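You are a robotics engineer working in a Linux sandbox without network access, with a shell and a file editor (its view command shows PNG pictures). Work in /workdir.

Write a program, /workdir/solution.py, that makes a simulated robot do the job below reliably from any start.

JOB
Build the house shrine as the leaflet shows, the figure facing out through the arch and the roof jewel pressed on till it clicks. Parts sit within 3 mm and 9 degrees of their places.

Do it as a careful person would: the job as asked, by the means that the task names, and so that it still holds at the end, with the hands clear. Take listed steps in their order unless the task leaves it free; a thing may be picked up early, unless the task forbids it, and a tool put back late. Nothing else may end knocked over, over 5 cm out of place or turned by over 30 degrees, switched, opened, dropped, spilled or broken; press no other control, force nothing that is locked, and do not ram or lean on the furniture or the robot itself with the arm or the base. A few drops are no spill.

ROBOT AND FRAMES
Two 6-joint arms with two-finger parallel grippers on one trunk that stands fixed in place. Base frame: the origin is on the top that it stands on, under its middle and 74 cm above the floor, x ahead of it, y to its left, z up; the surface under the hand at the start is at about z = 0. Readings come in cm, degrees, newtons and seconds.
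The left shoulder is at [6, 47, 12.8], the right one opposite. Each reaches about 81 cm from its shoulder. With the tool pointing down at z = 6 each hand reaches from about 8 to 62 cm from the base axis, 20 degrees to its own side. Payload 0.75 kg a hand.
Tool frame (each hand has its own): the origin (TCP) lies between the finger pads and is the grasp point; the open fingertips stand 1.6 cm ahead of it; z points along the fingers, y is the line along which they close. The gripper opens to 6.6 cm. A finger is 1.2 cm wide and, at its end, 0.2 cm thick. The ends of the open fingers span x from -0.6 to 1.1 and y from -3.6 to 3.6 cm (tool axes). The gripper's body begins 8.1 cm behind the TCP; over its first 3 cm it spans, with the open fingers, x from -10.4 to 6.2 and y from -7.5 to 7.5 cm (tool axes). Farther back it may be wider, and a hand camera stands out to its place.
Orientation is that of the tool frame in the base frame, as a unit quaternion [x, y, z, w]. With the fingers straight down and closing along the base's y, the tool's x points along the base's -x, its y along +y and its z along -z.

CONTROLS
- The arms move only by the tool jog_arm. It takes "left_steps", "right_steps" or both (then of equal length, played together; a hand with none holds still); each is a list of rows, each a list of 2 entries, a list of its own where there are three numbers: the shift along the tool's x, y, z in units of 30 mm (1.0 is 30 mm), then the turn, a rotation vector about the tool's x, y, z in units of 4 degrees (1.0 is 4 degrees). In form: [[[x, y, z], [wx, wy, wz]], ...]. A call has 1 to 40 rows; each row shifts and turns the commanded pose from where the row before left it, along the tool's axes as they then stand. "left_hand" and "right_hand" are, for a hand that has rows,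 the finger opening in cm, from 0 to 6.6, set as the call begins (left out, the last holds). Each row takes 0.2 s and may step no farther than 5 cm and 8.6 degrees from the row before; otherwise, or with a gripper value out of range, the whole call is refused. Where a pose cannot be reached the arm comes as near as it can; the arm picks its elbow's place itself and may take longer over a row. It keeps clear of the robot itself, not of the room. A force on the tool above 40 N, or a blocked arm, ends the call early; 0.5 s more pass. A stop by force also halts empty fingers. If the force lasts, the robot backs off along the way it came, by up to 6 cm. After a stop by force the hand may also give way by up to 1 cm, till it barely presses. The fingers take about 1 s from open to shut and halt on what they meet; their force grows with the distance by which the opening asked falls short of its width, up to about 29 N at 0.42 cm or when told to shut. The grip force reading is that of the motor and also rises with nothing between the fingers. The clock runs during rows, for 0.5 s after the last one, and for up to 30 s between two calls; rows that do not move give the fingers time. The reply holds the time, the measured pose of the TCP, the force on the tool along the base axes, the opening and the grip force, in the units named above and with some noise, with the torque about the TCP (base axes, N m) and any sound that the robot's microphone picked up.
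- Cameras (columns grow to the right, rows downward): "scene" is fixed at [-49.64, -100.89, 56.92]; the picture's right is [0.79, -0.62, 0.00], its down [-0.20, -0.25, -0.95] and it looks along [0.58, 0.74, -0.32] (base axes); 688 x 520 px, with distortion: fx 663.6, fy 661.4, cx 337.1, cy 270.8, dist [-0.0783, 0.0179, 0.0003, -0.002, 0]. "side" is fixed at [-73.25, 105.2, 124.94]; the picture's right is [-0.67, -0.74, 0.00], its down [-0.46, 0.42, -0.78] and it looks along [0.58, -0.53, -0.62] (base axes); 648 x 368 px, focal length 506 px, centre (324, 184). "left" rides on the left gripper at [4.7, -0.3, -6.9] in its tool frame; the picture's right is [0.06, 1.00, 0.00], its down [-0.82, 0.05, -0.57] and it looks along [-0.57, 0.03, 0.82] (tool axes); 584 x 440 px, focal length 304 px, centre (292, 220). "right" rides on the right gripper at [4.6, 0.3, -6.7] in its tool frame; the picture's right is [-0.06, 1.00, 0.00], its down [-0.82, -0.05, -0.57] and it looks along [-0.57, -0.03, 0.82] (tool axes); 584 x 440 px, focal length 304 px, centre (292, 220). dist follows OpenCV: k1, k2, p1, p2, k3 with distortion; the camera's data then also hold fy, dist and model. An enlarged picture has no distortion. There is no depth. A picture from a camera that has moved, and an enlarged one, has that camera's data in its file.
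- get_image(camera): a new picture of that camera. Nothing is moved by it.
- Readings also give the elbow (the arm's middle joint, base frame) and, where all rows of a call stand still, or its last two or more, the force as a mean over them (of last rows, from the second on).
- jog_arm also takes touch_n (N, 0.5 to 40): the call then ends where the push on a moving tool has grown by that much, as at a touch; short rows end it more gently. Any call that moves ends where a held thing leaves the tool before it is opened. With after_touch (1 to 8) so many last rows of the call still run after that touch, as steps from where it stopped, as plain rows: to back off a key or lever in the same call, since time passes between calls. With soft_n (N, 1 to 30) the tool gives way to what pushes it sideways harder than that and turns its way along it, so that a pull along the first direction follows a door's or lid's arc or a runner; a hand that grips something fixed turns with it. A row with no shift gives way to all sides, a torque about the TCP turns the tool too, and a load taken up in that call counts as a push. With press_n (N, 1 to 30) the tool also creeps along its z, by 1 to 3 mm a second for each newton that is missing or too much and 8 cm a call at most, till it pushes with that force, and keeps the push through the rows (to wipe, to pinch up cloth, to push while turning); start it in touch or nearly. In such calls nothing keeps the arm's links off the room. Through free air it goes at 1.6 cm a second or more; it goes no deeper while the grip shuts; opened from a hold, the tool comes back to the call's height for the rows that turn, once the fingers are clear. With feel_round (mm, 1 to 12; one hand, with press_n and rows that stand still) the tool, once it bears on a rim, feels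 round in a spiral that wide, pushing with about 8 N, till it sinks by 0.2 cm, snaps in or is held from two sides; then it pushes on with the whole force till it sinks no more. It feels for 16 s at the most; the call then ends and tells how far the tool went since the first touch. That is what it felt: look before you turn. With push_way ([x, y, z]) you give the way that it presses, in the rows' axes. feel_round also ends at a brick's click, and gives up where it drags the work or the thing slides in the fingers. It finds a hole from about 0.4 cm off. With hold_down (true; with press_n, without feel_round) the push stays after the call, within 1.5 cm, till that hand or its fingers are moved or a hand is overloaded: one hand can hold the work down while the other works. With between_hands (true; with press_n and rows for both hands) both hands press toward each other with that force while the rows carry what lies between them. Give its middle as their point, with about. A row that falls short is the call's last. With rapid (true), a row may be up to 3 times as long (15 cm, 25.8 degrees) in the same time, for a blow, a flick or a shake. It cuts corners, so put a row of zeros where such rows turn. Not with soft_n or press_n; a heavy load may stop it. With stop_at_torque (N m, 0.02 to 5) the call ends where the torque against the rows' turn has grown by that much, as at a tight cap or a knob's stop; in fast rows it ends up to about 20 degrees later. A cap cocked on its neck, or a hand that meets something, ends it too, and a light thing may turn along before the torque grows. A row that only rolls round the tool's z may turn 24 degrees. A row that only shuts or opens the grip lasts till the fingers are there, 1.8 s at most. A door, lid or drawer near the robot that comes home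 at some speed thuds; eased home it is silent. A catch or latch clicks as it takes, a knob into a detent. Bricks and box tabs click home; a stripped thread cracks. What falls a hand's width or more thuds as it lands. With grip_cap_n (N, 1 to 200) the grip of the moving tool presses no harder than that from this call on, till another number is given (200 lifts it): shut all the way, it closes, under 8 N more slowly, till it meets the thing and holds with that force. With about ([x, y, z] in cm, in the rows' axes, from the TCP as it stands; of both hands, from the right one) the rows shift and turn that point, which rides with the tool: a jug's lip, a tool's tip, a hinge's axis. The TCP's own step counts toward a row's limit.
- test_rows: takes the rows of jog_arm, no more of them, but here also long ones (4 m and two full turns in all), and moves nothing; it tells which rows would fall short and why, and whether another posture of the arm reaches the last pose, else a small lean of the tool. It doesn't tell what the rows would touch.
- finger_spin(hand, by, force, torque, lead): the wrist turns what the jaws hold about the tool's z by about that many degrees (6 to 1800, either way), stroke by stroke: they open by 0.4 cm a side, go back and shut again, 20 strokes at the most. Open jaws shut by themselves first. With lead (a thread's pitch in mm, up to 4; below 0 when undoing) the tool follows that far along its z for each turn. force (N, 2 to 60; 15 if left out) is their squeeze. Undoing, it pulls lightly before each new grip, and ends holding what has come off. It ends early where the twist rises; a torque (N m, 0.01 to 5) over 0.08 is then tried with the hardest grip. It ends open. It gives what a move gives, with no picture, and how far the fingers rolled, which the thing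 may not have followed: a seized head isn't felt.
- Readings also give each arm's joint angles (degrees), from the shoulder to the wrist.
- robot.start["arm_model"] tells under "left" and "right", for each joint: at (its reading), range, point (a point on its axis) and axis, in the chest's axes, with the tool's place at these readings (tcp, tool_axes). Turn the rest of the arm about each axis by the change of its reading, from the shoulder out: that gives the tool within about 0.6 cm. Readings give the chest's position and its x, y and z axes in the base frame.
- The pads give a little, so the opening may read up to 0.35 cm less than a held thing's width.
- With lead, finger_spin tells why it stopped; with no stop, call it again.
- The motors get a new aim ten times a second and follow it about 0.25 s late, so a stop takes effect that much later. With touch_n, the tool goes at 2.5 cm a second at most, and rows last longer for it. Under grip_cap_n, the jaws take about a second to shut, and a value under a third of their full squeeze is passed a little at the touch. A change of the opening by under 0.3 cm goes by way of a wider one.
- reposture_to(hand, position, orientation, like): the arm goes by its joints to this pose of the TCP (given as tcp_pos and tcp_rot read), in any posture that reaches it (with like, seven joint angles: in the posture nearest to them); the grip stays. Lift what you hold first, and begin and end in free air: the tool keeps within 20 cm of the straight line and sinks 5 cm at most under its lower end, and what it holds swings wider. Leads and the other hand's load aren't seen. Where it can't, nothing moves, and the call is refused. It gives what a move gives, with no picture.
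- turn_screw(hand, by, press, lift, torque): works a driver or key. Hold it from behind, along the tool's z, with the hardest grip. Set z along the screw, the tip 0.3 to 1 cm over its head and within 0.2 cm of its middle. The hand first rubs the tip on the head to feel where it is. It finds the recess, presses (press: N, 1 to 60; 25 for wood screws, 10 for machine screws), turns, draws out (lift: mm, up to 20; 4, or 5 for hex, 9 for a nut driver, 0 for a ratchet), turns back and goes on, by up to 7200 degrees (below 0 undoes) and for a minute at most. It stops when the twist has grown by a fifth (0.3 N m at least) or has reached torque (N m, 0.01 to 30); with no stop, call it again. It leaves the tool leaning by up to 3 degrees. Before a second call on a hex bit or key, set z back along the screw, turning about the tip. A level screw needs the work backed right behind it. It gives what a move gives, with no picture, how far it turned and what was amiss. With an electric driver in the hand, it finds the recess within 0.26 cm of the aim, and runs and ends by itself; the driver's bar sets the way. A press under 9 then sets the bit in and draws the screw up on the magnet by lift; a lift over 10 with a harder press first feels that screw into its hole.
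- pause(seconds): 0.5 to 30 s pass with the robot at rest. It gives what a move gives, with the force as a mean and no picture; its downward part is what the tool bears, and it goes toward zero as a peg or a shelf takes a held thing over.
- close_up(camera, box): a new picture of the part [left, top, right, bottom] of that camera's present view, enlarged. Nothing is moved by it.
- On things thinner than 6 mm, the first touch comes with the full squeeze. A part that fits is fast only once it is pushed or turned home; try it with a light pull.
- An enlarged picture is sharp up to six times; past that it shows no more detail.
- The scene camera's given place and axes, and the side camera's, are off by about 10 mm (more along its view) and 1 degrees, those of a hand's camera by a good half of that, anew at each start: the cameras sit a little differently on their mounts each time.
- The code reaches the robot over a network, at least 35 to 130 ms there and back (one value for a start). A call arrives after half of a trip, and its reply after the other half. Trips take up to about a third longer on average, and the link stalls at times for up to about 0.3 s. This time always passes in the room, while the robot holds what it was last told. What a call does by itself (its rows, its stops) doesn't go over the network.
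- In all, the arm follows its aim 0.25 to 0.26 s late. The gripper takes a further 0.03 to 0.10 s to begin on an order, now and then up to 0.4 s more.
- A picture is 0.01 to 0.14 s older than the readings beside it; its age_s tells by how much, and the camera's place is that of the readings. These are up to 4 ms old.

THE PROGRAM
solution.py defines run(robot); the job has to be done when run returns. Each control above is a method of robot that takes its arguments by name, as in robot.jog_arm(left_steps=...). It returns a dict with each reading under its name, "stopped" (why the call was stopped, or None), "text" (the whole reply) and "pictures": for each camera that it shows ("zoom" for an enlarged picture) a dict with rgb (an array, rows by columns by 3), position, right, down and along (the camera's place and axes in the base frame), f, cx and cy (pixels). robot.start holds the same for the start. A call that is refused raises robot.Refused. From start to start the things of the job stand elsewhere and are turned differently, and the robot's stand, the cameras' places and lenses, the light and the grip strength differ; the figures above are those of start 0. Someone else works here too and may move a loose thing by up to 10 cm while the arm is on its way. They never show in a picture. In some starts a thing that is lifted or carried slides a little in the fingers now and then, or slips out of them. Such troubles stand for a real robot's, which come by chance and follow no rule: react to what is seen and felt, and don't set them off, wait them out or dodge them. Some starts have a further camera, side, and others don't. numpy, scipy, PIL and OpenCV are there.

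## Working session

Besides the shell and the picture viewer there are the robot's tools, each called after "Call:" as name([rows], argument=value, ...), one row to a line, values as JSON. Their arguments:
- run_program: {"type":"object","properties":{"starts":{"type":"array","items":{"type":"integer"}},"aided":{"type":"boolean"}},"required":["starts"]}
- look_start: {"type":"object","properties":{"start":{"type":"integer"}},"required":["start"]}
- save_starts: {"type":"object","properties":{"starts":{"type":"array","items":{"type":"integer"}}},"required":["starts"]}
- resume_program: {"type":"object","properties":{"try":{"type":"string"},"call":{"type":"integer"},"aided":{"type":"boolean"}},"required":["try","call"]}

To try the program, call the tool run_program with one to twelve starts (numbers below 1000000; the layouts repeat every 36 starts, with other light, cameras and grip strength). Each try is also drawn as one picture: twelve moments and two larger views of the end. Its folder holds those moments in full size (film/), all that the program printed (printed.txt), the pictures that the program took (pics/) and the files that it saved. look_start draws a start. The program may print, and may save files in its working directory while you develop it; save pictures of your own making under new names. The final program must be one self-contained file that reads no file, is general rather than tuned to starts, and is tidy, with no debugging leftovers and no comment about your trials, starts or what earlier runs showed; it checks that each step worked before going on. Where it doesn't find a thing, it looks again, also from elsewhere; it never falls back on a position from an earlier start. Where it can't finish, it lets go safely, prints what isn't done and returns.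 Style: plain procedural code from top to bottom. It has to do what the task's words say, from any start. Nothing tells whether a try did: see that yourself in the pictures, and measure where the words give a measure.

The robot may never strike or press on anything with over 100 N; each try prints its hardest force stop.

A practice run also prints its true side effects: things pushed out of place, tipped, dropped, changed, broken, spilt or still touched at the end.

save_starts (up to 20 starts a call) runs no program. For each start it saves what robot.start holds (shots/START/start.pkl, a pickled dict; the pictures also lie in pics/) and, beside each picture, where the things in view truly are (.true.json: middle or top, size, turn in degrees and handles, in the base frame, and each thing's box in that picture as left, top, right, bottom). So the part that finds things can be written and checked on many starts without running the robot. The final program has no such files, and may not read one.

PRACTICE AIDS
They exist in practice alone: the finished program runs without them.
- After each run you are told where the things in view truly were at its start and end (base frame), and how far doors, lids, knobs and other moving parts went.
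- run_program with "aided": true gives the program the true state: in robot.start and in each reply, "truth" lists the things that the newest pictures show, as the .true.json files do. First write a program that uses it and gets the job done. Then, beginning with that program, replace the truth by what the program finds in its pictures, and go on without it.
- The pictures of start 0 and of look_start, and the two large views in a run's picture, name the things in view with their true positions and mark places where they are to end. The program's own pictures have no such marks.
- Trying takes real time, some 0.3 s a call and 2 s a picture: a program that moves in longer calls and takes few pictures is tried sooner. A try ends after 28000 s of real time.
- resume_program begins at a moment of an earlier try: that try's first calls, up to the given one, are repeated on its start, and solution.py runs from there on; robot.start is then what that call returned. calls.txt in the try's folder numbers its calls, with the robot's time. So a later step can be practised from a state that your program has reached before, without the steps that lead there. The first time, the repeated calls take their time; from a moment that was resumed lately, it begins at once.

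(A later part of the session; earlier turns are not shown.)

View /tmp/a.png

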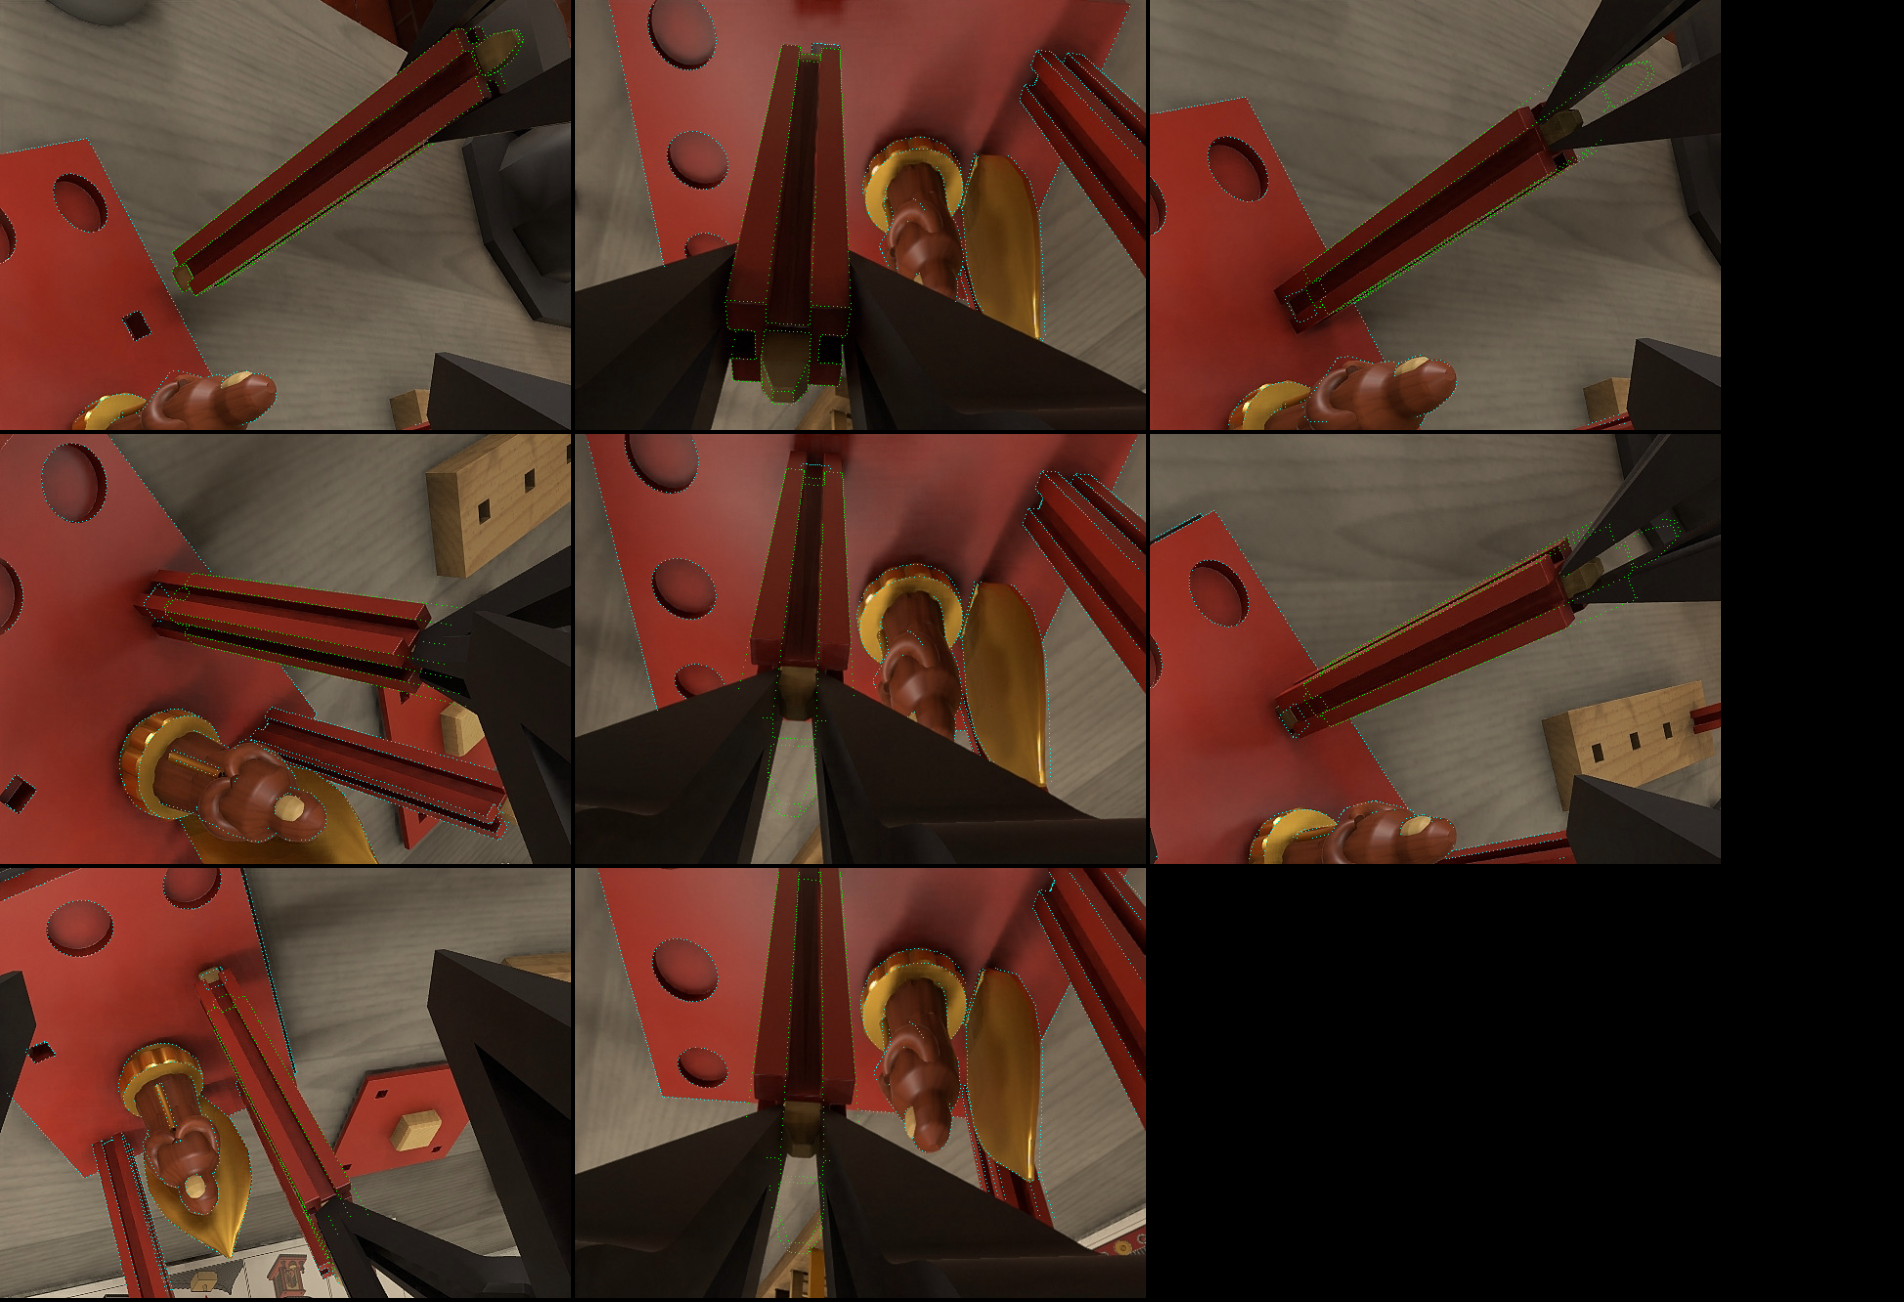

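```bash
cd /workdir && cat src/e_arm.py && cat src/d_models.py
```

```text
# ---------------------------------------------------------------- moving the arms and taking pictures

NOMINAL = {h: SHOULDER[h].copy() for h in SIDE}
BAND = np.array([0.15, 0.7, 0.3, 0.12, 0.2, 0.12])  # degrees by which friction makes each joint lag
WIDE = 6.6
DETAIL = 30.0  # pixels to a cm in enlarged pictures
ARM = {h: dict(offset=np.zeros(6), skew=np.eye(4), held=None, white=None, borne=0.0) for h in SIDE}
LINK = dict(robot=None, reply=None, clicked=False)


class Trouble(Exception):
    """A step did not go as planned."""


def other(h):
    return 'right' if h == 'left' else 'left'


def slack(h, q):
    """Degrees to the nearest end of the joint ranges that the program uses."""
    read = q - ARM[h]['offset']
    return np.minimum(read - LOWEST, HIGHEST - read).min(-1)


def read_pose(reply, h):
    return pose(reply[h + '_tcp_pos'], Rotation.from_quat(reply[h + '_tcp_rot']).as_matrix())


def listen(reply):
    """Note whether the jewel's catch was last heard to take, or to let go."""
    for sound in re.findall('click|snap|pop', ' '.join(re.findall('heard:.*', reply.get('text', '')))):
        LINK['clicked'] = sound != 'pop' and 'roof' in STORED['base']
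    return reply


def take_in(reply):
    LINK['reply'] = listen(reply)
    for h, arm in ARM.items():
        arm['q'] = inverse(h, moved(read_pose(reply, h), SHOULDER[h] - NOMINAL[h])) + arm['offset']
        arm['gap'], arm['borne'] = reply[h + '_finger_gap'], reply[h + '_ft_force'][2]
        arm['tool'] = forward(h, arm['q'])


def connect(robot):
    LINK['robot'] = robot
    take_in(robot.start)
    for h, arm in ARM.items():
        picture = robot.start['pictures'][h]
        axes = Rotation.from_matrix(np.c_[picture['right'], picture['down'], picture['along']]).as_matrix()
        arm['mount'] = inv(arm['tool']) @ pose(picture['position'], axes)
        arm['lens'] = dict(f=picture['f'], c=np.array([picture['cx'], picture['cy']]), size=np.array(picture['rgb'].shape[1::-1]))
        arm['command'] = arm['q'].copy()


def as_rows(h, path):
    """The rows that lead through joint commands."""
    poses = [forward(h, q - ARM[h]['offset']) for q in path]
    steps = [inv(a) @ b for a, b in zip(poses, poses[1:])]
    return [[(s[:3, 3] / 3).tolist(), (np.degrees(to_vec(s[:3, :3])) / 4).tolist()] for s in steps]


def permitted(h, legs):
    """Whether the robot's own check finds the legs of a way clear of itself."""
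    corners = np.array([ARM[h]['command']] + [leg[-1] for leg in legs])
    along = np.r_[0, np.cumsum(np.abs(np.diff(corners, axis=0)).max(1) + 0.01)]
    at = np.linspace(0, along[-1], 2 + min(int(along[-1] / 4), 39))
    rows = as_rows(h, np.array([np.interp(at, along, joint) for joint in corners.T]).T)
    try:
        return 'would meet' not in listen(LINK['robot'].test_rows(**{h + '_steps': rows}))['text']
    except LINK['robot'].Refused:
        return True


def play(h, commands, rest=2, **options):
    """Play joint commands as rows, then rest for some rows. Tells whether the arm could take them all."""
    arm, path = ARM[h], [ARM[h]['command']]
    for q in commands:
        step = between(forward(h, path[-1]), forward(h, q))
        path += list(np.linspace(path[-1], q, 2 + int(max(norm(step[:3]) / 4.6, np.degrees(norm(step[3:])) / 7.9)))[1:])
    rows = as_rows(h, path) + [[[0.0] * 3] * 2] * rest
    for first in range(0, len(rows), 40):
        try:
            take_in(LINK['robot'].jog_arm(**{h + '_steps': rows[first:first + 40]}, **options))
        except LINK['robot'].Refused as refusal:
            raise Trouble('a move of the %s arm was refused: %s' % (h, refusal))
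        stopped, short = LINK['reply']['stopped'], 'out of reach' in LINK['reply']['text']
        arm['command'] = arm['q'].copy() if stopped or short else path[min(first + 40, len(path) - 1)]
        if stopped:
            raise Trouble('the %s arm was stopped: %s' % (h, stopped))
        if short:
            return False
    return True


def led(h, path):
    """Commands for a path that run ahead of it by each joint's friction."""
    arm = ARM[h]
    lead, commands = np.clip(arm['command'] - arm['q'], -BAND, BAND), []
    for a, b in zip([arm['q']] + list(path), path):
        lead = np.clip(lead + 4 * (b - a), -BAND, BAND)
        commands.append(b + lead)
    return commands


def paced(h, path, pace):
    """The rows of a path of joint angles, speeding up and slowing down gently; pace is the share of full speed."""
    path = np.array(path)
    fine = np.concatenate([np.linspace(a, b, 2 + int(np.abs(b - a).max() / 3))[:-1] for a, b in zip(path, path[1:])] + [path[-1:]])
    poses = [forward(h, q) for q in fine]
    steps = np.array([between(a, b) for a, b in zip(poses, poses[1:])])
    cost = np.max([np.linalg.norm(steps[:, :3], axis=1) / 4.0, np.degrees(np.linalg.norm(steps[:, 3:], axis=1)) / 7.2,
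                   np.abs(np.diff(fine, axis=0)).max(1) / 9], axis=0) / pace
    along = np.r_[0, np.cumsum(cost)]
    count = int(np.ceil(along[-1])) + 2
    speed = np.minimum(np.minimum(np.arange(1, count + 1), np.arange(count, 0, -1)) / 3, 1)
    at = np.cumsum(speed) / speed.sum() * along[-1]
    return list(np.array([np.interp(at, along, joint) for joint in fine.T]).T)


def follow(h, legs, rest=2, pace=1.0):
    """Run through legs of joint angles in free air, one after another; where the arm comes to rest corrects the account of its command.
    Tells whether it has got to the end."""
    arm, rows = ARM[h], []
    for leg in legs:
        rows += paced(h, [rows[-1] if rows else arm['q']] + list(leg), pace)
    arrived = play(h, led(h, rows) + rows[-1:] * 2, max(rest - 1, 0))
    arm['command'] = arm['command'] + 0.35 * (arm['q'] - arm['command'])
    return arrived


def straight(h, A, B):
    """Joint angles along the straight way from one tool pose to another."""
    step = between(A, B)
    count = 1 + int(max(norm(step[:3]), np.degrees(norm(step[3:])) / 3))
    return [inverse(h, nudge(A, step * (i + 1) / count)) for i in range(count)]


def set_gap(h, gap, rest=4):
    play(h, [], rest, **{h + '_hand': float(gap)})


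def whiteness(image):
    """The colour of the grey table."""
    a = image[::3, ::3].reshape(-1, 3).astype(np.float32)
    grey = (np.ptp(a, axis=1) < 0.3 * a.mean(1)) & (a.mean(1) > 70) & (a.mean(1) < 200)
    return np.median(a[grey], axis=0) if grey.sum() > 500 else np.float32(COLOURS['table'])


def camera(h, q=None):
    arm = ARM[h]
    return dict(arm['lens'], T=(arm['tool'] if q is None else forward(h, q)) @ arm['mount'])


def look(h, points=None):
    """A picture of the hand's camera, enlarged round the points if there are any."""
    arm, picture = ARM[h], None
    if points is not None:
        size, far = arm['lens']['size'], norm(np.mean(points, axis=0) - camera(h)['T'][:3, 3])
        uv = np.clip(project(camera(h), points), 0, size)
        half = size * max(np.max((np.ptp(uv, axis=0) + 16) / size), arm['lens']['f'] / (DETAIL * far), 0.2) / 2
        if half[0] < 0.46 * size[0]:
            middle = np.clip((uv.min(0) + uv.max(0)) / 2, half, size - half)
            box_ = [int(round(v)) for v in np.r_[middle - half, middle + half]]
            picture = listen(LINK['robot'].close_up(camera=h, box=box_))['pictures']['zoom']
    if picture is None:
        picture = listen(LINK['robot'].get_image(camera=h))['pictures'][h]
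    image = picture['rgb']
    return dict(camera(h), f=picture['f'], c=np.array([picture['cx'], picture['cy']]), img=image, layers={}, arm=h,
                read=arm['q'] - arm['offset'], gap=arm['gap'], hand=[(fingers(arm['gap']), arm['tool'])], partner=ARM[other(h)]['q'].copy(),
                white=whiteness(image) if arm['white'] is None else arm['white'])


# ---------------------------------------------------------------- shapes of the gripper and of the kit

def fingers(gap, whole=True):
    """The fingers in the tool frame; their tapered ends alone, or with the part next to the camera."""
    pieces = []
    for s in (-1, 1):
        ends = [(x, s * (gap / 2 + y), 1.6) for x in (-0.223, 0.77) for y in (0.0, 0.165)]
        ends += [(x, s * (gap / 2 + y), -3.0) for x in (-1.787, 1.721) for y in (0.412, 2.075)]
        pieces.append(solid(ends, 'black', False))
        if whole:
            roots = [(x, s * (gap / 2 + y), z) for x0, x1, y0, y1, z in
                     ((-1.8, 1.7, 0.4, 2.1, -2.9), (-2.6, 2.45, 0.45, 2.5, -4.2), (-2.6, 2.45, 0.5, 2.9, -5.6))
                     for x in (x0, x1) for y in (y0, y1)]
            pieces.append(solid(roots, 'black', False))
    return pieces


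def pit(a, b, z, x=0.0, y=0.0):
    return box(a, b, z - 0.004, z + 0.004, 'pit', x, y)


def peg(a, top, z0, z1, z2, x=0.0, y=0.0):
    return stack([(a, a, z0), (a, a, z1), (top, top, z2)], 'tan', x, y)


def limb(a, b, radius, stuff):
    """A rod with round ends."""
    ball = unit([(i, j, k) for i in (-1, 0, 1) for j in (-1, 0, 1) for k in (-1, 0, 1) if i or j or k]) * radius
    return solid(np.r_[ball + a, ball + b], stuff, False)


def eave(i, j):
    """An upturned corner of the roof."""
    points = [(8.2, 8.2, 0.6), (8.2, 8.2, 1.45), (5, 5, 0), (5, 5, 1.65), (8.13, 5, 0), (5, 8.13, 0), (8.13, 5, 0.75), (5, 8.13, 0.75)]
    return solid(np.array(points) * (i, j, 1), 'slate', False)


DECK, PEG = 2.4, 2.7
CORNERS = [(-1, 1), (1, 1), (-1, -1), (1, -1)]
LEAF = [(1.35, 1.27), (2.54, 3.9), (2.78, 6.1), (2.36, 7.9), (1.5, 9.3), (0.07, 11.2)]
PANEL = [(3.7, 0), (3.95, 0.25), (3.95, 11.55), (3.7, 11.8)]
SHAPES = dict(
    base=[box(7.5, 9.8, 0, 1.15, 'black'), box(7.1, 9.4, 1.15, DECK, 'red'), pit(1.03, 0.28, DECK, 0, 5.7), peg(0.47, 0.33, DECK, 3.1, 3.3, 0, PEG)]
    + [pit(0.53, 0.53, DECK, 4.5 * i, 3 + 4.5 * j) for i, j in CORNERS]
    + [turned([(r, DECK - 0.004), (r, DECK + 0.004)], 'pit', x, -6.9) for r, x in ((1.25, -5), (1.35, 0), (1.25, 5))],
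    halo=[solid([(i * a * share, j * b, z) for a, z in LEAF for share, b in ((1, 0.15), (0.55, 0.21)) for i, j in CORNERS], 'gold', False),
          box(1.28, 0.32, 1, 1.27, 'gold'), stack([(0.88, 0.13, 0), (0.98, 0.23, 0.1), (0.98, 0.23, 1)], 'gold')],
    lotus=[turned([(1.8, 0), (1.8, 0.3)], 'gold'), turned([(1.8, 0.3), (2.2, 0.84), (2.11, 1.7)], 'gold', creases=True), peg(0.39, 0.27, 1.7, 2.38, 2.6)],
    figure=[turned(profile, 'robe', squash=0.8) for profile in (
        [(1.6, 0), (1.4, 2)], [(1.4, 2), (1.55, 3.9), (1.43, 5.03), (0.82, 5.66)], [(0.85, 5.6), (0.89, 6.37), (0.68, 7.02), (0.2, 7.43)])]
    + [box(0.14, 0.1, 0.55, 3.3, 'gold', 0, -1.25, False), turned([(0.15, 5.7), (0.44, 6.0), (0.44, 6.57), (0.15, 6.92)], 'tan', 0, -0.53, 0.75)]
    + [limb(a, (1.35 * s, -0.82, 3.36), 0.37, 'robe') for s in (-1, 1) for a in ((1.2 * s, -0.32, 4.7), (0, -1.46, 3.88))],
    post=[box(0.2875, 0.2875, 1, 13, 'red', 0.6125 * i, 0.6125 * j) for i, j in CORNERS]
    + [box(0.5, 0.5, 1, 13, 'red'), peg(0.35, 0.15, 13, 13.55, 14), peg(0.48, 0.36, 1, 0.25, 0)],
    plain=[sheet(PANEL, 0.25, 'brown')], lattice=[sheet(PANEL, 0.25, 'tan')],
    arch=[solid([(s * x, y, z) for x, z in PANEL + [(2.75, 0), (2.75, 11.8)] for y in (-0.25, 0.25)], 'gold') for s in (-1, 1)]
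    + [box(2.75, 0.25, 0, 0.85, 'gold'), box(2.75, 0.25, 10.3, 11.8, 'gold')],
    bowl=[turned([(1.19, 0), (1.29, 0.1), (1.29, 0.8)], 'brown'), turned([(1.46, 2.796), (1.46, 2.804)], 'black'),
          turned([(1.29, 0.8), (1.9, 1.3), (2.0, 1.7), (2.0, 2.6), (1.91, 2.8)], 'brown')],
    candlestick=[turned([(1.11, 0), (1.19, 0.08), (1.19, 0.87), (0.59, 1.28)], 'brown'), turned([(0.59, 1.28), (0.59, 3.55)], 'brown'),
                 turned([(0.59, 2.97), (0.78, 3.29), (0.59, 3.55)], 'brown'), turned([(0.59, 3.55), (0.99, 4.09), (0.99, 4.34)], 'brown'),
                 turned([(0.49, 4.34), (0.49, 6.19), (0.1, 6.4)], 'red')],
    lid=[turned([(1.3, 0), (1.4, 0.1), (1.4, 0.62)], 'gold'), turned([(1.9, 0.62), (1.9, 0.89), (1.34, 1.38), (0.62, 1.7)], 'gold'),
         turned([(0.62, 1.7), (0.62, 2.63), (0.29, 2.91)], 'gold')],
    ceiling=[stack([(5.6, 5.6, 0), (6.2, 6.2, 0.6), (6.2, 6.2, 1)], 'red'), peg(1.5, 1.3, 1, 2.15, 2.4)]
    + [pit(0.4, 0.4, z, 4.5 * i, 4.5 * j) for i, j in CORNERS for z in (0, 1)],
    roof=[stack([(a, b, 0), (a, b, 0.72), (min(a, 4.7), min(b, 4.7), 1.8)], 'slate', creases=False) for a, b in ((8.13, 5), (5, 8.13))]
    + [stack([(4.7, 4.7, 1.8), (1.68, 1.68, 3.8)], 'slate', creases=False), box(1.68, 1.68, 3.8, 5.12, 'gold'),
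       turned([(0.26, 5.12), (0.26, 5.85), (0.16, 6.0)], 'gold')] + [eave(i, j) for i, j in CORNERS],
    jewel=[turned([(0.8, 0), (0.8, 0.3)], 'gold'), turned([(0.8, 0.3), (1.05, 0.8), (1.14, 1.4), (1.0, 2.0), (0.5, 2.6), (0.07, 3.3)], 'gold')],
    rack=[box(4.63, 10.76, 0, 1.8, 'tan')], holder=[box(9.85, 2.9, 0, 2, 'tan')], leaflet=[box(0.05, 21.07, 0, 30.1, 'paper')])

# Rough solids for keeping clear: half width, half depth, bottom, top, corner radius.
BLOCKS = dict(
    base=[(7.5, 9.8, 0, DECK, 0)], halo=[(2.75, 0.25, 1, 8.5, 0), (1.4, 0.2, 0, 11.2, 0)], lotus=[(2.2, 2.2, 0, 1.7, 2.2), (0.4, 0.4, 0, 2.6, 0)],
    figure=[(1.7, 1.5, 0, 5.6, 1.2), (0.9, 0.9, 0, 7.4, 0.9)], post=[(0.9, 0.9, 1, 13, 0), (0.4, 0.4, 0, 14, 0)],
    plain=[(3.95, 0.25, 0, 11.8, 0)], lattice=[(3.95, 0.25, 0, 11.8, 0)], arch=[(3.95, 0.25, 0, 11.8, 0)],
    bowl=[(2, 2, 0, 2.8, 2)], candlestick=[(1.2, 1.2, 0, 1.2, 1.2), (1, 1, 0, 4.4, 1), (0.5, 0.5, 0, 6.4, 0.5)],
    lid=[(1.9, 1.9, 0, 1.4, 1.9), (0.65, 0.65, 0, 3, 0.65)], ceiling=[(6.2, 6.2, 0, 1, 0), (1.5, 1.5, 0, 2.4, 0)],
    roof=[(8.2, 8.2, 0, 1.5, 0), (4, 4, 0, 3, 0), (1.7, 1.7, 0, 5.1, 0), (0.3, 0.3, 0, 6, 0.3)], jewel=[(1.15, 1.15, 0, 3.3, 1.15)],
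    rack=[(4.7, 10.8, 0, 1.8, 0)], holder=[(9.9, 2.9, 0, 2, 0)], leaflet=[(0.3, 21.2, 0, 30.2, 0)])

# How the parts come in the rack and in the holder, and which stand there and on the base at present.
SLOTS = dict(
    rack={'halo': flat(0, -8.92, 1), 'plain': flat(0, -4.38, 0.6), 'lattice 1': flat(0, 0.03, 0.6), 'arch': flat(0, 4.43, 0.6),
          'lattice 2': flat(0, 8.84, 0.6)},
    holder={'post %d' % (n + 1): flat(5 * n - 7.5, 0, 1) for n in range(4)})
STORED = dict(rack=dict(SLOTS['rack']), holder=dict(SLOTS['holder']), base={})
```

```bash
cd /workdir && cat src/i_grip.py && grep -n "^ *4[5-9][0-9]\b\|^ *50[0-9]\b" runs/040_start6047/calls.txt | cut -c1-220 | head -40
```

```text
# ---------------------------------------------------------------- choosing grips and places

RECESS = 0.6
# Where each part belongs on the base, in the leaflet's order.
SEATS = {
    'halo': flat(0, 5.7, DECK - 1), 'lotus': flat(0, PEG, DECK), 'figure': flat(0, PEG, DECK + 1.7),
    **{'post %d' % (n + 1): flat(4.5 * i, 3 + 4.5 * j, DECK - 1) for n, (i, j) in enumerate(CORNERS)},
    'plain': flat(0, 7.5, DECK), 'lattice 1': flat(-4.5, 3, DECK, 90), 'lattice 2': flat(4.5, 3, DECK, 90), 'arch': flat(0, -1.5, DECK),
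    'bowl': flat(0, -6.9, DECK - RECESS), 'candlestick 1': flat(-5, -6.9, DECK - RECESS), 'candlestick 2': flat(5, -6.9, DECK - RECESS),
    'lid': flat(0, -6.9, DECK - RECESS + 2.18), 'ceiling': flat(0, 3, DECK + 12), 'roof': flat(0, 3, DECK + 13), 'jewel': flat(0, 3, DECK + 18.12)}
ROUND, QUARTERS, HALVES = range(0, 360, 15), range(0, 360, 90), (0, 180)
TILTS = (0, 12, 24, 36, -18)
# For parts that lie on their side: tilts that serve to stand them up, and places along them where they can be gripped square on.
STEEP = dict(post=(50, 65, -50, -65), candlestick=(48, 60, -45), figure=(48, 60, -45), jewel=(45,))
STATIONS = dict(post=(3.5, 7.0, 10.5), candlestick=(2.1, 5.3), figure=(2.4,), jewel=(1.4,))
Grip = namedtuple('Grip', 'tip width opening yaws turns depth')
# Height of the fingertips on the part, its width there, the opening beforehand, the directions of the grip,
# the turns of the part that make no difference, and how deep the part goes into its seat.
GRIPS = dict(
    base=Grip(2.45, 0.94, 2.8, QUARTERS, [0], 0.0), halo=Grip(8.2, 0.5, 2.2, [0], HALVES, 1.0),
    lotus=Grip(0.5, 4.35, 6.2, range(0, 90, 15), QUARTERS, 0.9), figure=Grip(3.7, 2.9, 5.2, ROUND, [0], 0.9),
    post=Grip(11.0, 1.8, 3.6, [0], QUARTERS, 1.0), plain=Grip(10.0, 0.5, 1.9, [0], HALVES, 12.0),
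    lattice=Grip(8.6, 0.5, 2.2, [0], HALVES, 12.0), arch=Grip(10.4, 0.5, 2.2, [0], HALVES, 12.0),
    bowl=Grip(1.5, 4.0, 6.0, [0], ROUND, RECESS), candlestick=Grip(4.7, 0.98, 3.0, [0], ROUND, RECESS),
    lid=Grip(1.75, 1.24, 3.2, [0], ROUND, 0.62), ceiling=Grip(1.15, 3.0, 5.0, [0], QUARTERS, 1.0),
    roof=Grip(3.9, 3.36, 5.4, [0], QUARTERS, 1.4), jewel=Grip(0.85, 2.25, 4.2, [0], ROUND, 0.9),
    prod=Grip(11.8, 0.0, 0.1, [0], ROUND, 0.0))
PINCH = np.array([0.27, 0.0, 1.6])
LIFT = 4.5
SPARE_REACH = 1.2
SHIFT_COST = 2.5
TIGHTEST = -0.15


def holds(kind):
    """The tool's poses in the frame of a part: one row for each grip, one column for each equivalent turn."""
    grip, rows = GRIPS[kind], []
    ways = [(tilt, grip.tip) for tilt in TILTS + STEEP.get(kind, ())] + [(tilt, z - 0.5) for tilt in (90, -90) for z in STATIONS.get(kind, ())]
    for yaw, (tilt, tip) in product(grip.yaws, ways):
        R = aim(yaw, tilt)
        T = pose((0, PEG * (kind == 'base'), tip + 0.5 * abs(R[2, 0]) + 0.4 * abs(R[2, 2])) - R @ (PINCH - (0, 0, 0.4)), R)
        rows.append([flat(0, 0, 0, turn) @ T for turn in grip.turns])
    return np.array(rows)


HOLDS = {kind: holds(kind) for kind in GRIPS}


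def strain(h, tools, rise):
    """How awkward tool poses and the way up from them are for an arm; infinite where it cannot take them."""
    low, high, (trunk, foot) = inverse(h, tools), inverse(h, raised(tools, rise)), body_room(tools)
    cost = ((np.maximum(62 - high[..., 2], 0) / 24) ** 2 + (np.maximum(35 - low[..., 4], 0) / 15) ** 2 + (low[..., 3] / 90) ** 2
            + (np.maximum(np.abs(low[..., 5]) - 150, 0) / 20) ** 2 + np.maximum(np.abs(low - high).max(-1) / rise - 4, 0) / 3
            + np.maximum(2 - trunk, 0) + np.maximum(2.6 - foot, 0) + np.maximum(1 - foot, 0)
            + (np.arccos(np.clip(-tools[..., 2, 2], -1, 1)) / 1.22) ** 2 + (5 * tools[..., 2, 1]) ** 2)
    able = (np.minimum(slack(h, low), slack(h, high)) > 1) & (np.abs(low[..., 3]) < 110) & (trunk > 0) & (tools[..., 2, 2] < -0.35)
    return np.where(able, cost, np.inf)


def crowding(tools, rise, gap, space):
    """How little room the hand has at tool poses and on the way up from them; infinite where it has none."""
    balls, room = hand_balls(gap), np.inf
    for height in np.linspace(0, rise, 2 + int(rise / 3)):
        points = np.moveaxis(raised(tools, height)[..., :3, :] @ np.c_[balls[:, :3], np.ones(len(balls))].T, -1, -2)
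        free = box_distance(points.reshape(-1, 3), space).reshape(points.shape[:-1])
        free = np.minimum(free, np.where(balls[:, 3] > 1, points[..., 2] - 0.5, 9)) - balls[:, 3]
        room = np.minimum(room, np.min(free - 0.6 * (balls[:, 3] > 1), axis=-1))
    return np.where(room > TIGHTEST, 0.5 / np.clip(room, 0.15, 2.0) + 20 * np.maximum(0.15 - room, 0), np.inf)


def seat_rise(name):
    return GRIPS[kind_of(name)].depth + 3.0


def room_costs(name, T, rise, things):
    """The cost of each grip and turn for the room that it has among the things; steep grips are a last resort."""
    kind = kind_of(name)
    near = {n: P for n, P in things.items() if n != name and (n == 'leaflet' or norm(P[:2, 3] - T[:2, 3]) < 32)}
    space, steep = obstacles('left', things=near, partner=False), HOLDS[kind][..., 2, 2] > -0.75
    return crowding(T @ HOLDS[kind], rise, GRIPS[kind].opening, space) + 10 * steep


def costs(name, T, rise, things):
    """The cost of having a part in hand at a pose, for each arm, grip and turn."""
    return np.array([strain(h, T @ HOLDS[kind_of(name)], rise) for h in SIDE]) + room_costs(name, T, rise, things)


def fits_arm(h, name, tool, rise, things):
    """Whether the whole arm has room at a tool pose and above it."""
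    hand, space = hand_balls(GRIPS[kind_of(name)].opening), obstacles(h, [name], things, partner=False)
    return all(clearance(h, inverse(h, raised(tool, z)), hand, space)[0] > TIGHTEST for z in (0, rise))


def choose_grip(name, target, rise, things, failed=()):
    """The cost, the arm and the hold that best suit both picking a part up and putting it at the target, unlike tool poses that failed."""
    hold, hands = HOLDS[kind_of(name)], list(SIDE)
    pick, place = costs(name, things[name], LIFT, things), costs(name, target, rise, things)
    pick[[ARM[h]['held'] is not None for h in hands]] = np.inf
    for tool in failed:
        pick += 4 * (np.sum((things[name] @ hold * tool)[..., :3, :3], axis=(-2, -1)) > 1 + 2 * np.cos(np.radians(20)))
    for _ in range(60):
        total = pick + place.min(2, keepdims=True)
        arm, grip, first = np.unravel_index(total.argmin(), total.shape)
        last = place[arm, grip].argmin()
        if np.isinf(total.min()):
            break
        if not fits_arm(hands[arm], name, target @ hold[grip, last], rise, things):
            place[arm, grip, last] = np.inf
        elif not fits_arm(hands[arm], name, things[name] @ hold[grip, first], LIFT, things):
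            pick[arm, grip, first] = np.inf
        else:
            return total.min(), hands[arm], hold[grip, first]
    return np.inf, None, None


def foreseen(site, name):
    """The things as they will stand when it is a part's turn."""
    earlier = list(SEATS)[:list(SEATS).index(name)]
    return {**THINGS, 'base': site, **{part: site @ SEATS[part] for part in earlier}}


def covered(poses, name):
    """Points spread over the ground that a thing covers at each of some poses."""
    a, b = BLOCKS[kind_of(name)][0][:2]
    points = np.array(list(product(np.linspace(-a, a, 2 + int(a)), np.linspace(-b, b, 2 + int(b)), [0.5], [1])))
    return (poses[..., :3, :] @ points.T).swapaxes(-1, -2)


def gaps(points, names):
    """How far each of an array of points stays from the named things."""
    space = obstacles('left', things={n: THINGS[n] for n in names}, partner=False)
    return box_distance(points.reshape(-1, 3), space).reshape(points.shape[:-1])


def way(A, B):
    """Poses on the straight way from one to another."""
    step = between(A, B)
    return np.array([nudge(A, step * share) for share in np.linspace(0, 1, 2 + int(norm(step[:3]) / 2 + norm(step[3:]) * 6))])


def on_its_side(name):
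    """The attitude in which a toppled part lies level on the table, about its middle, with the same side down."""
    x, y, _ = -THINGS[name][2, :3]
    return pose((0, 0, BLOCKS[kind_of(name)][0][1]), rot('y', 90) @ turn_z(-np.arctan2(y, x))) @ pose(-middle_of(name))


def resting_place(name, site, lying):
    """A free place on the table, off the base's way to its site, where a part can be stood or laid and be taken on from, or None."""
    kind, here, seat, later = kind_of(name), THINGS[name], site @ SEATS[name], foreseen(site, name)
    attitude, turns = (on_its_side(name), range(0, 360, 45)) if lying else (np.eye(4), range(0, 360 // len(GRIPS[kind].turns), 45))
    spots = GROUND[::6, ::6][free_ground([name])[::6, ::6]]
    swept = covered(way(THINGS['base'], site), 'base').reshape(-1, 3)
    room = np.minimum(gaps(spots, set(THINGS) - {name}), cdist(spots, swept).min(1) - 1) - np.abs(apply(attitude, FRAMES[kind])[:, :2]).max()
    keep = (room > 2.5) & (spots[:, 0] > 12) & (np.abs(spots[:, 1]) < 40)
    places = np.reshape([flat(x, y, 0, yaw) for x, y, _ in spots[keep] for yaw in turns], (-1, 4, 4)) @ attitude
    there = np.array([[strain(h, places[:, None] @ row, LIFT).min(1) for row in HOLDS[kind]] for h in SIDE])
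    stood_next = lying and name in SMALL
    onward = np.where(HOLDS[kind][:, 0, 2, 2] < -0.35, 0, np.inf) if stood_next else costs(name, seat, seat_rise(name), later).min(2)
    total = 8 / np.minimum(np.repeat(room[keep], len(turns)), 8) + np.linalg.norm(places[:, :2, 3] - here[:2, 3], axis=1) / 50
    for cost in (costs(name, here, LIFT, THINGS).min(2), onward):
        total = total + (there + cost[..., None]).min((0, 1))
    for T in places[np.argsort(total)[:min(30, np.isfinite(total).sum())]]:
        if choose_grip(name, T, LIFT, THINGS)[1] and (stood_next or choose_grip(name, seat, seat_rise(name), {**later, name: T})[1]):
            return T
    return None


def site_cost(site, blockers):
    """The cost of building at a site, and all small parts that have to be put elsewhere first."""
    total, blockers = 0.0, list(blockers)
    for name, seat in SEATS.items():
        things = {n: T for n, T in foreseen(site, name).items() if n == name or n not in blockers or T is not THINGS[n]}
        rise = seat_rise(name) + SPARE_REACH
        cost = np.inf if name in blockers else choose_grip(name, site @ seat, rise, things)[0]
        if name in SMALL and cost > 3.5:
            aside = choose_grip(name, site @ seat, rise, {**things, name: raised(site @ seat, 0.5)})[0]
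            if name in blockers or aside + SHIFT_COST < cost:
                cost, blockers = aside + SHIFT_COST, blockers + [name] * (name not in blockers)
        total += min(cost, 40)
    return total, blockers


def building_site():
    """The place for the base from which the arms best reach all seats, and the small parts that are in the way there."""
    here, fixed = THINGS['base'], set(THINGS) - set(SMALL) - {'base'}
    sites = np.array([here] + [flat(x, y, 0, yaw_of(here) + turn) for x, y, turn in product(range(16, 42, 2), range(-13, 11, 2), range(-24, 25, 12))])
    points = covered(sites, 'base')
    room = np.minimum(gaps(points, fixed), np.linalg.norm(points, axis=2) - 7).min(1)
    sites, room = (a[(room > 1.2) | (np.arange(len(room)) == 0)] for a in (sites, room))
    effort = 6 / np.clip(room, 1, 6) + [norm(between(here, T) * (1, 1, 1, 12, 12, 12)) / 12 + 1.5 * (n > 0) for n, T in enumerate(sites)]
    total = effort.copy()
    for name, seat in SEATS.items():
        things = foreseen(np.eye(4), name)
        built = {n: T for n, T in things.items() if T is not THINGS[n]}
        pick = costs(name, THINGS[name], LIFT, {n: T for n, T in things.items() if n not in built}).min(2)
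        if name in SMALL:
            pick = np.minimum(pick, min(pick.min(), 9) + SHIFT_COST)
        place = np.array([strain(h, (sites @ seat)[:, None, None] @ HOLDS[kind_of(name)], seat_rise(name) + SPARE_REACH) for h in SIDE])
        place = place + room_costs(name, seat, seat_rise(name), built)
        total += np.minimum((place.min(3) + pick[:, None]).min((0, 2)), 40)
    options, checked = [], []
    for n in np.argsort(total)[:200]:
        swept = covered(way(here, sites[n]), 'base')
        if n == 0 or gaps(swept, fixed).min() > min(1.0, room[0] - 0.3):
            blockers = [name for name in SMALL if n and gaps(swept, [name]).min() < 1.2]
            options.append((total[n] + SHIFT_COST * len(blockers), n, blockers))
    for _, n, blockers in sorted(options):
        if len(checked) > 5 and min(checked)[0] < 45 or len(checked) > 20:
            break
        if all(norm(between(sites[n], sites[m]) * (1, 1, 1, 12, 12, 12)) > 3 for _, m, _ in checked):
            if n == 0 or choose_grip('base', sites[n], LIFT, {k: T for k, T in THINGS.items() if k not in blockers})[1]:
                cost, blockers = site_cost(sites[n], blockers)
                checked.append((cost + effort[n], n, blockers))
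    _, n, blockers = min(checked, default=(0, 0, []))
    return sites[n], blockers
450:450 717.2 s jog_arm
451:451 718.8 s jog_arm
452:452 720.4 s jog_arm
453:453 722.0 s jog_arm
454:454 724.0 s jog_arm
455:455 726.0 s jog_arm
456:456 726.1 s test_rows
457:457 733.3 s jog_arm
458:458 733.7 s test_rows
459:459 737.5 s jog_arm
460:460 737.7 s close_up
461:461 737.8 s close_up
462:462 739.7 s jog_arm
463:463 741.5 s jog_arm
464:464 743.3 s jog_arm
465:465 745.0 s jog_arm
466:466 745.1 s close_up
467:467 745.7 s test_rows
468:468 749.9 s jog_arm
469:469 750.0 s close_up
470:470 750.0 s close_up
471:471 752.7 s jog_arm
472:472 755.5 s jog_arm
473:473 757.1 s jog_arm
474:474 758.7 s jog_arm
475:475 758.8 s close_up
476:476 758.9 s close_up
477:477 761.3 s jog_arm
478:478 761.4 s close_up
479:479 761.5 s close_up
480:480 764.0 s jog_arm
481:481 765.8 s jog_arm
482:482 767.6 s jog_arm
483:483 767.7 s close_up
484:484 767.8 s close_up
485:485 770.4 s jog_arm
486:486 773.2 s jog_arm
487:487 774.8 s jog_arm
488:488 774.8 s close_up
489:489 774.9 s close_up
```

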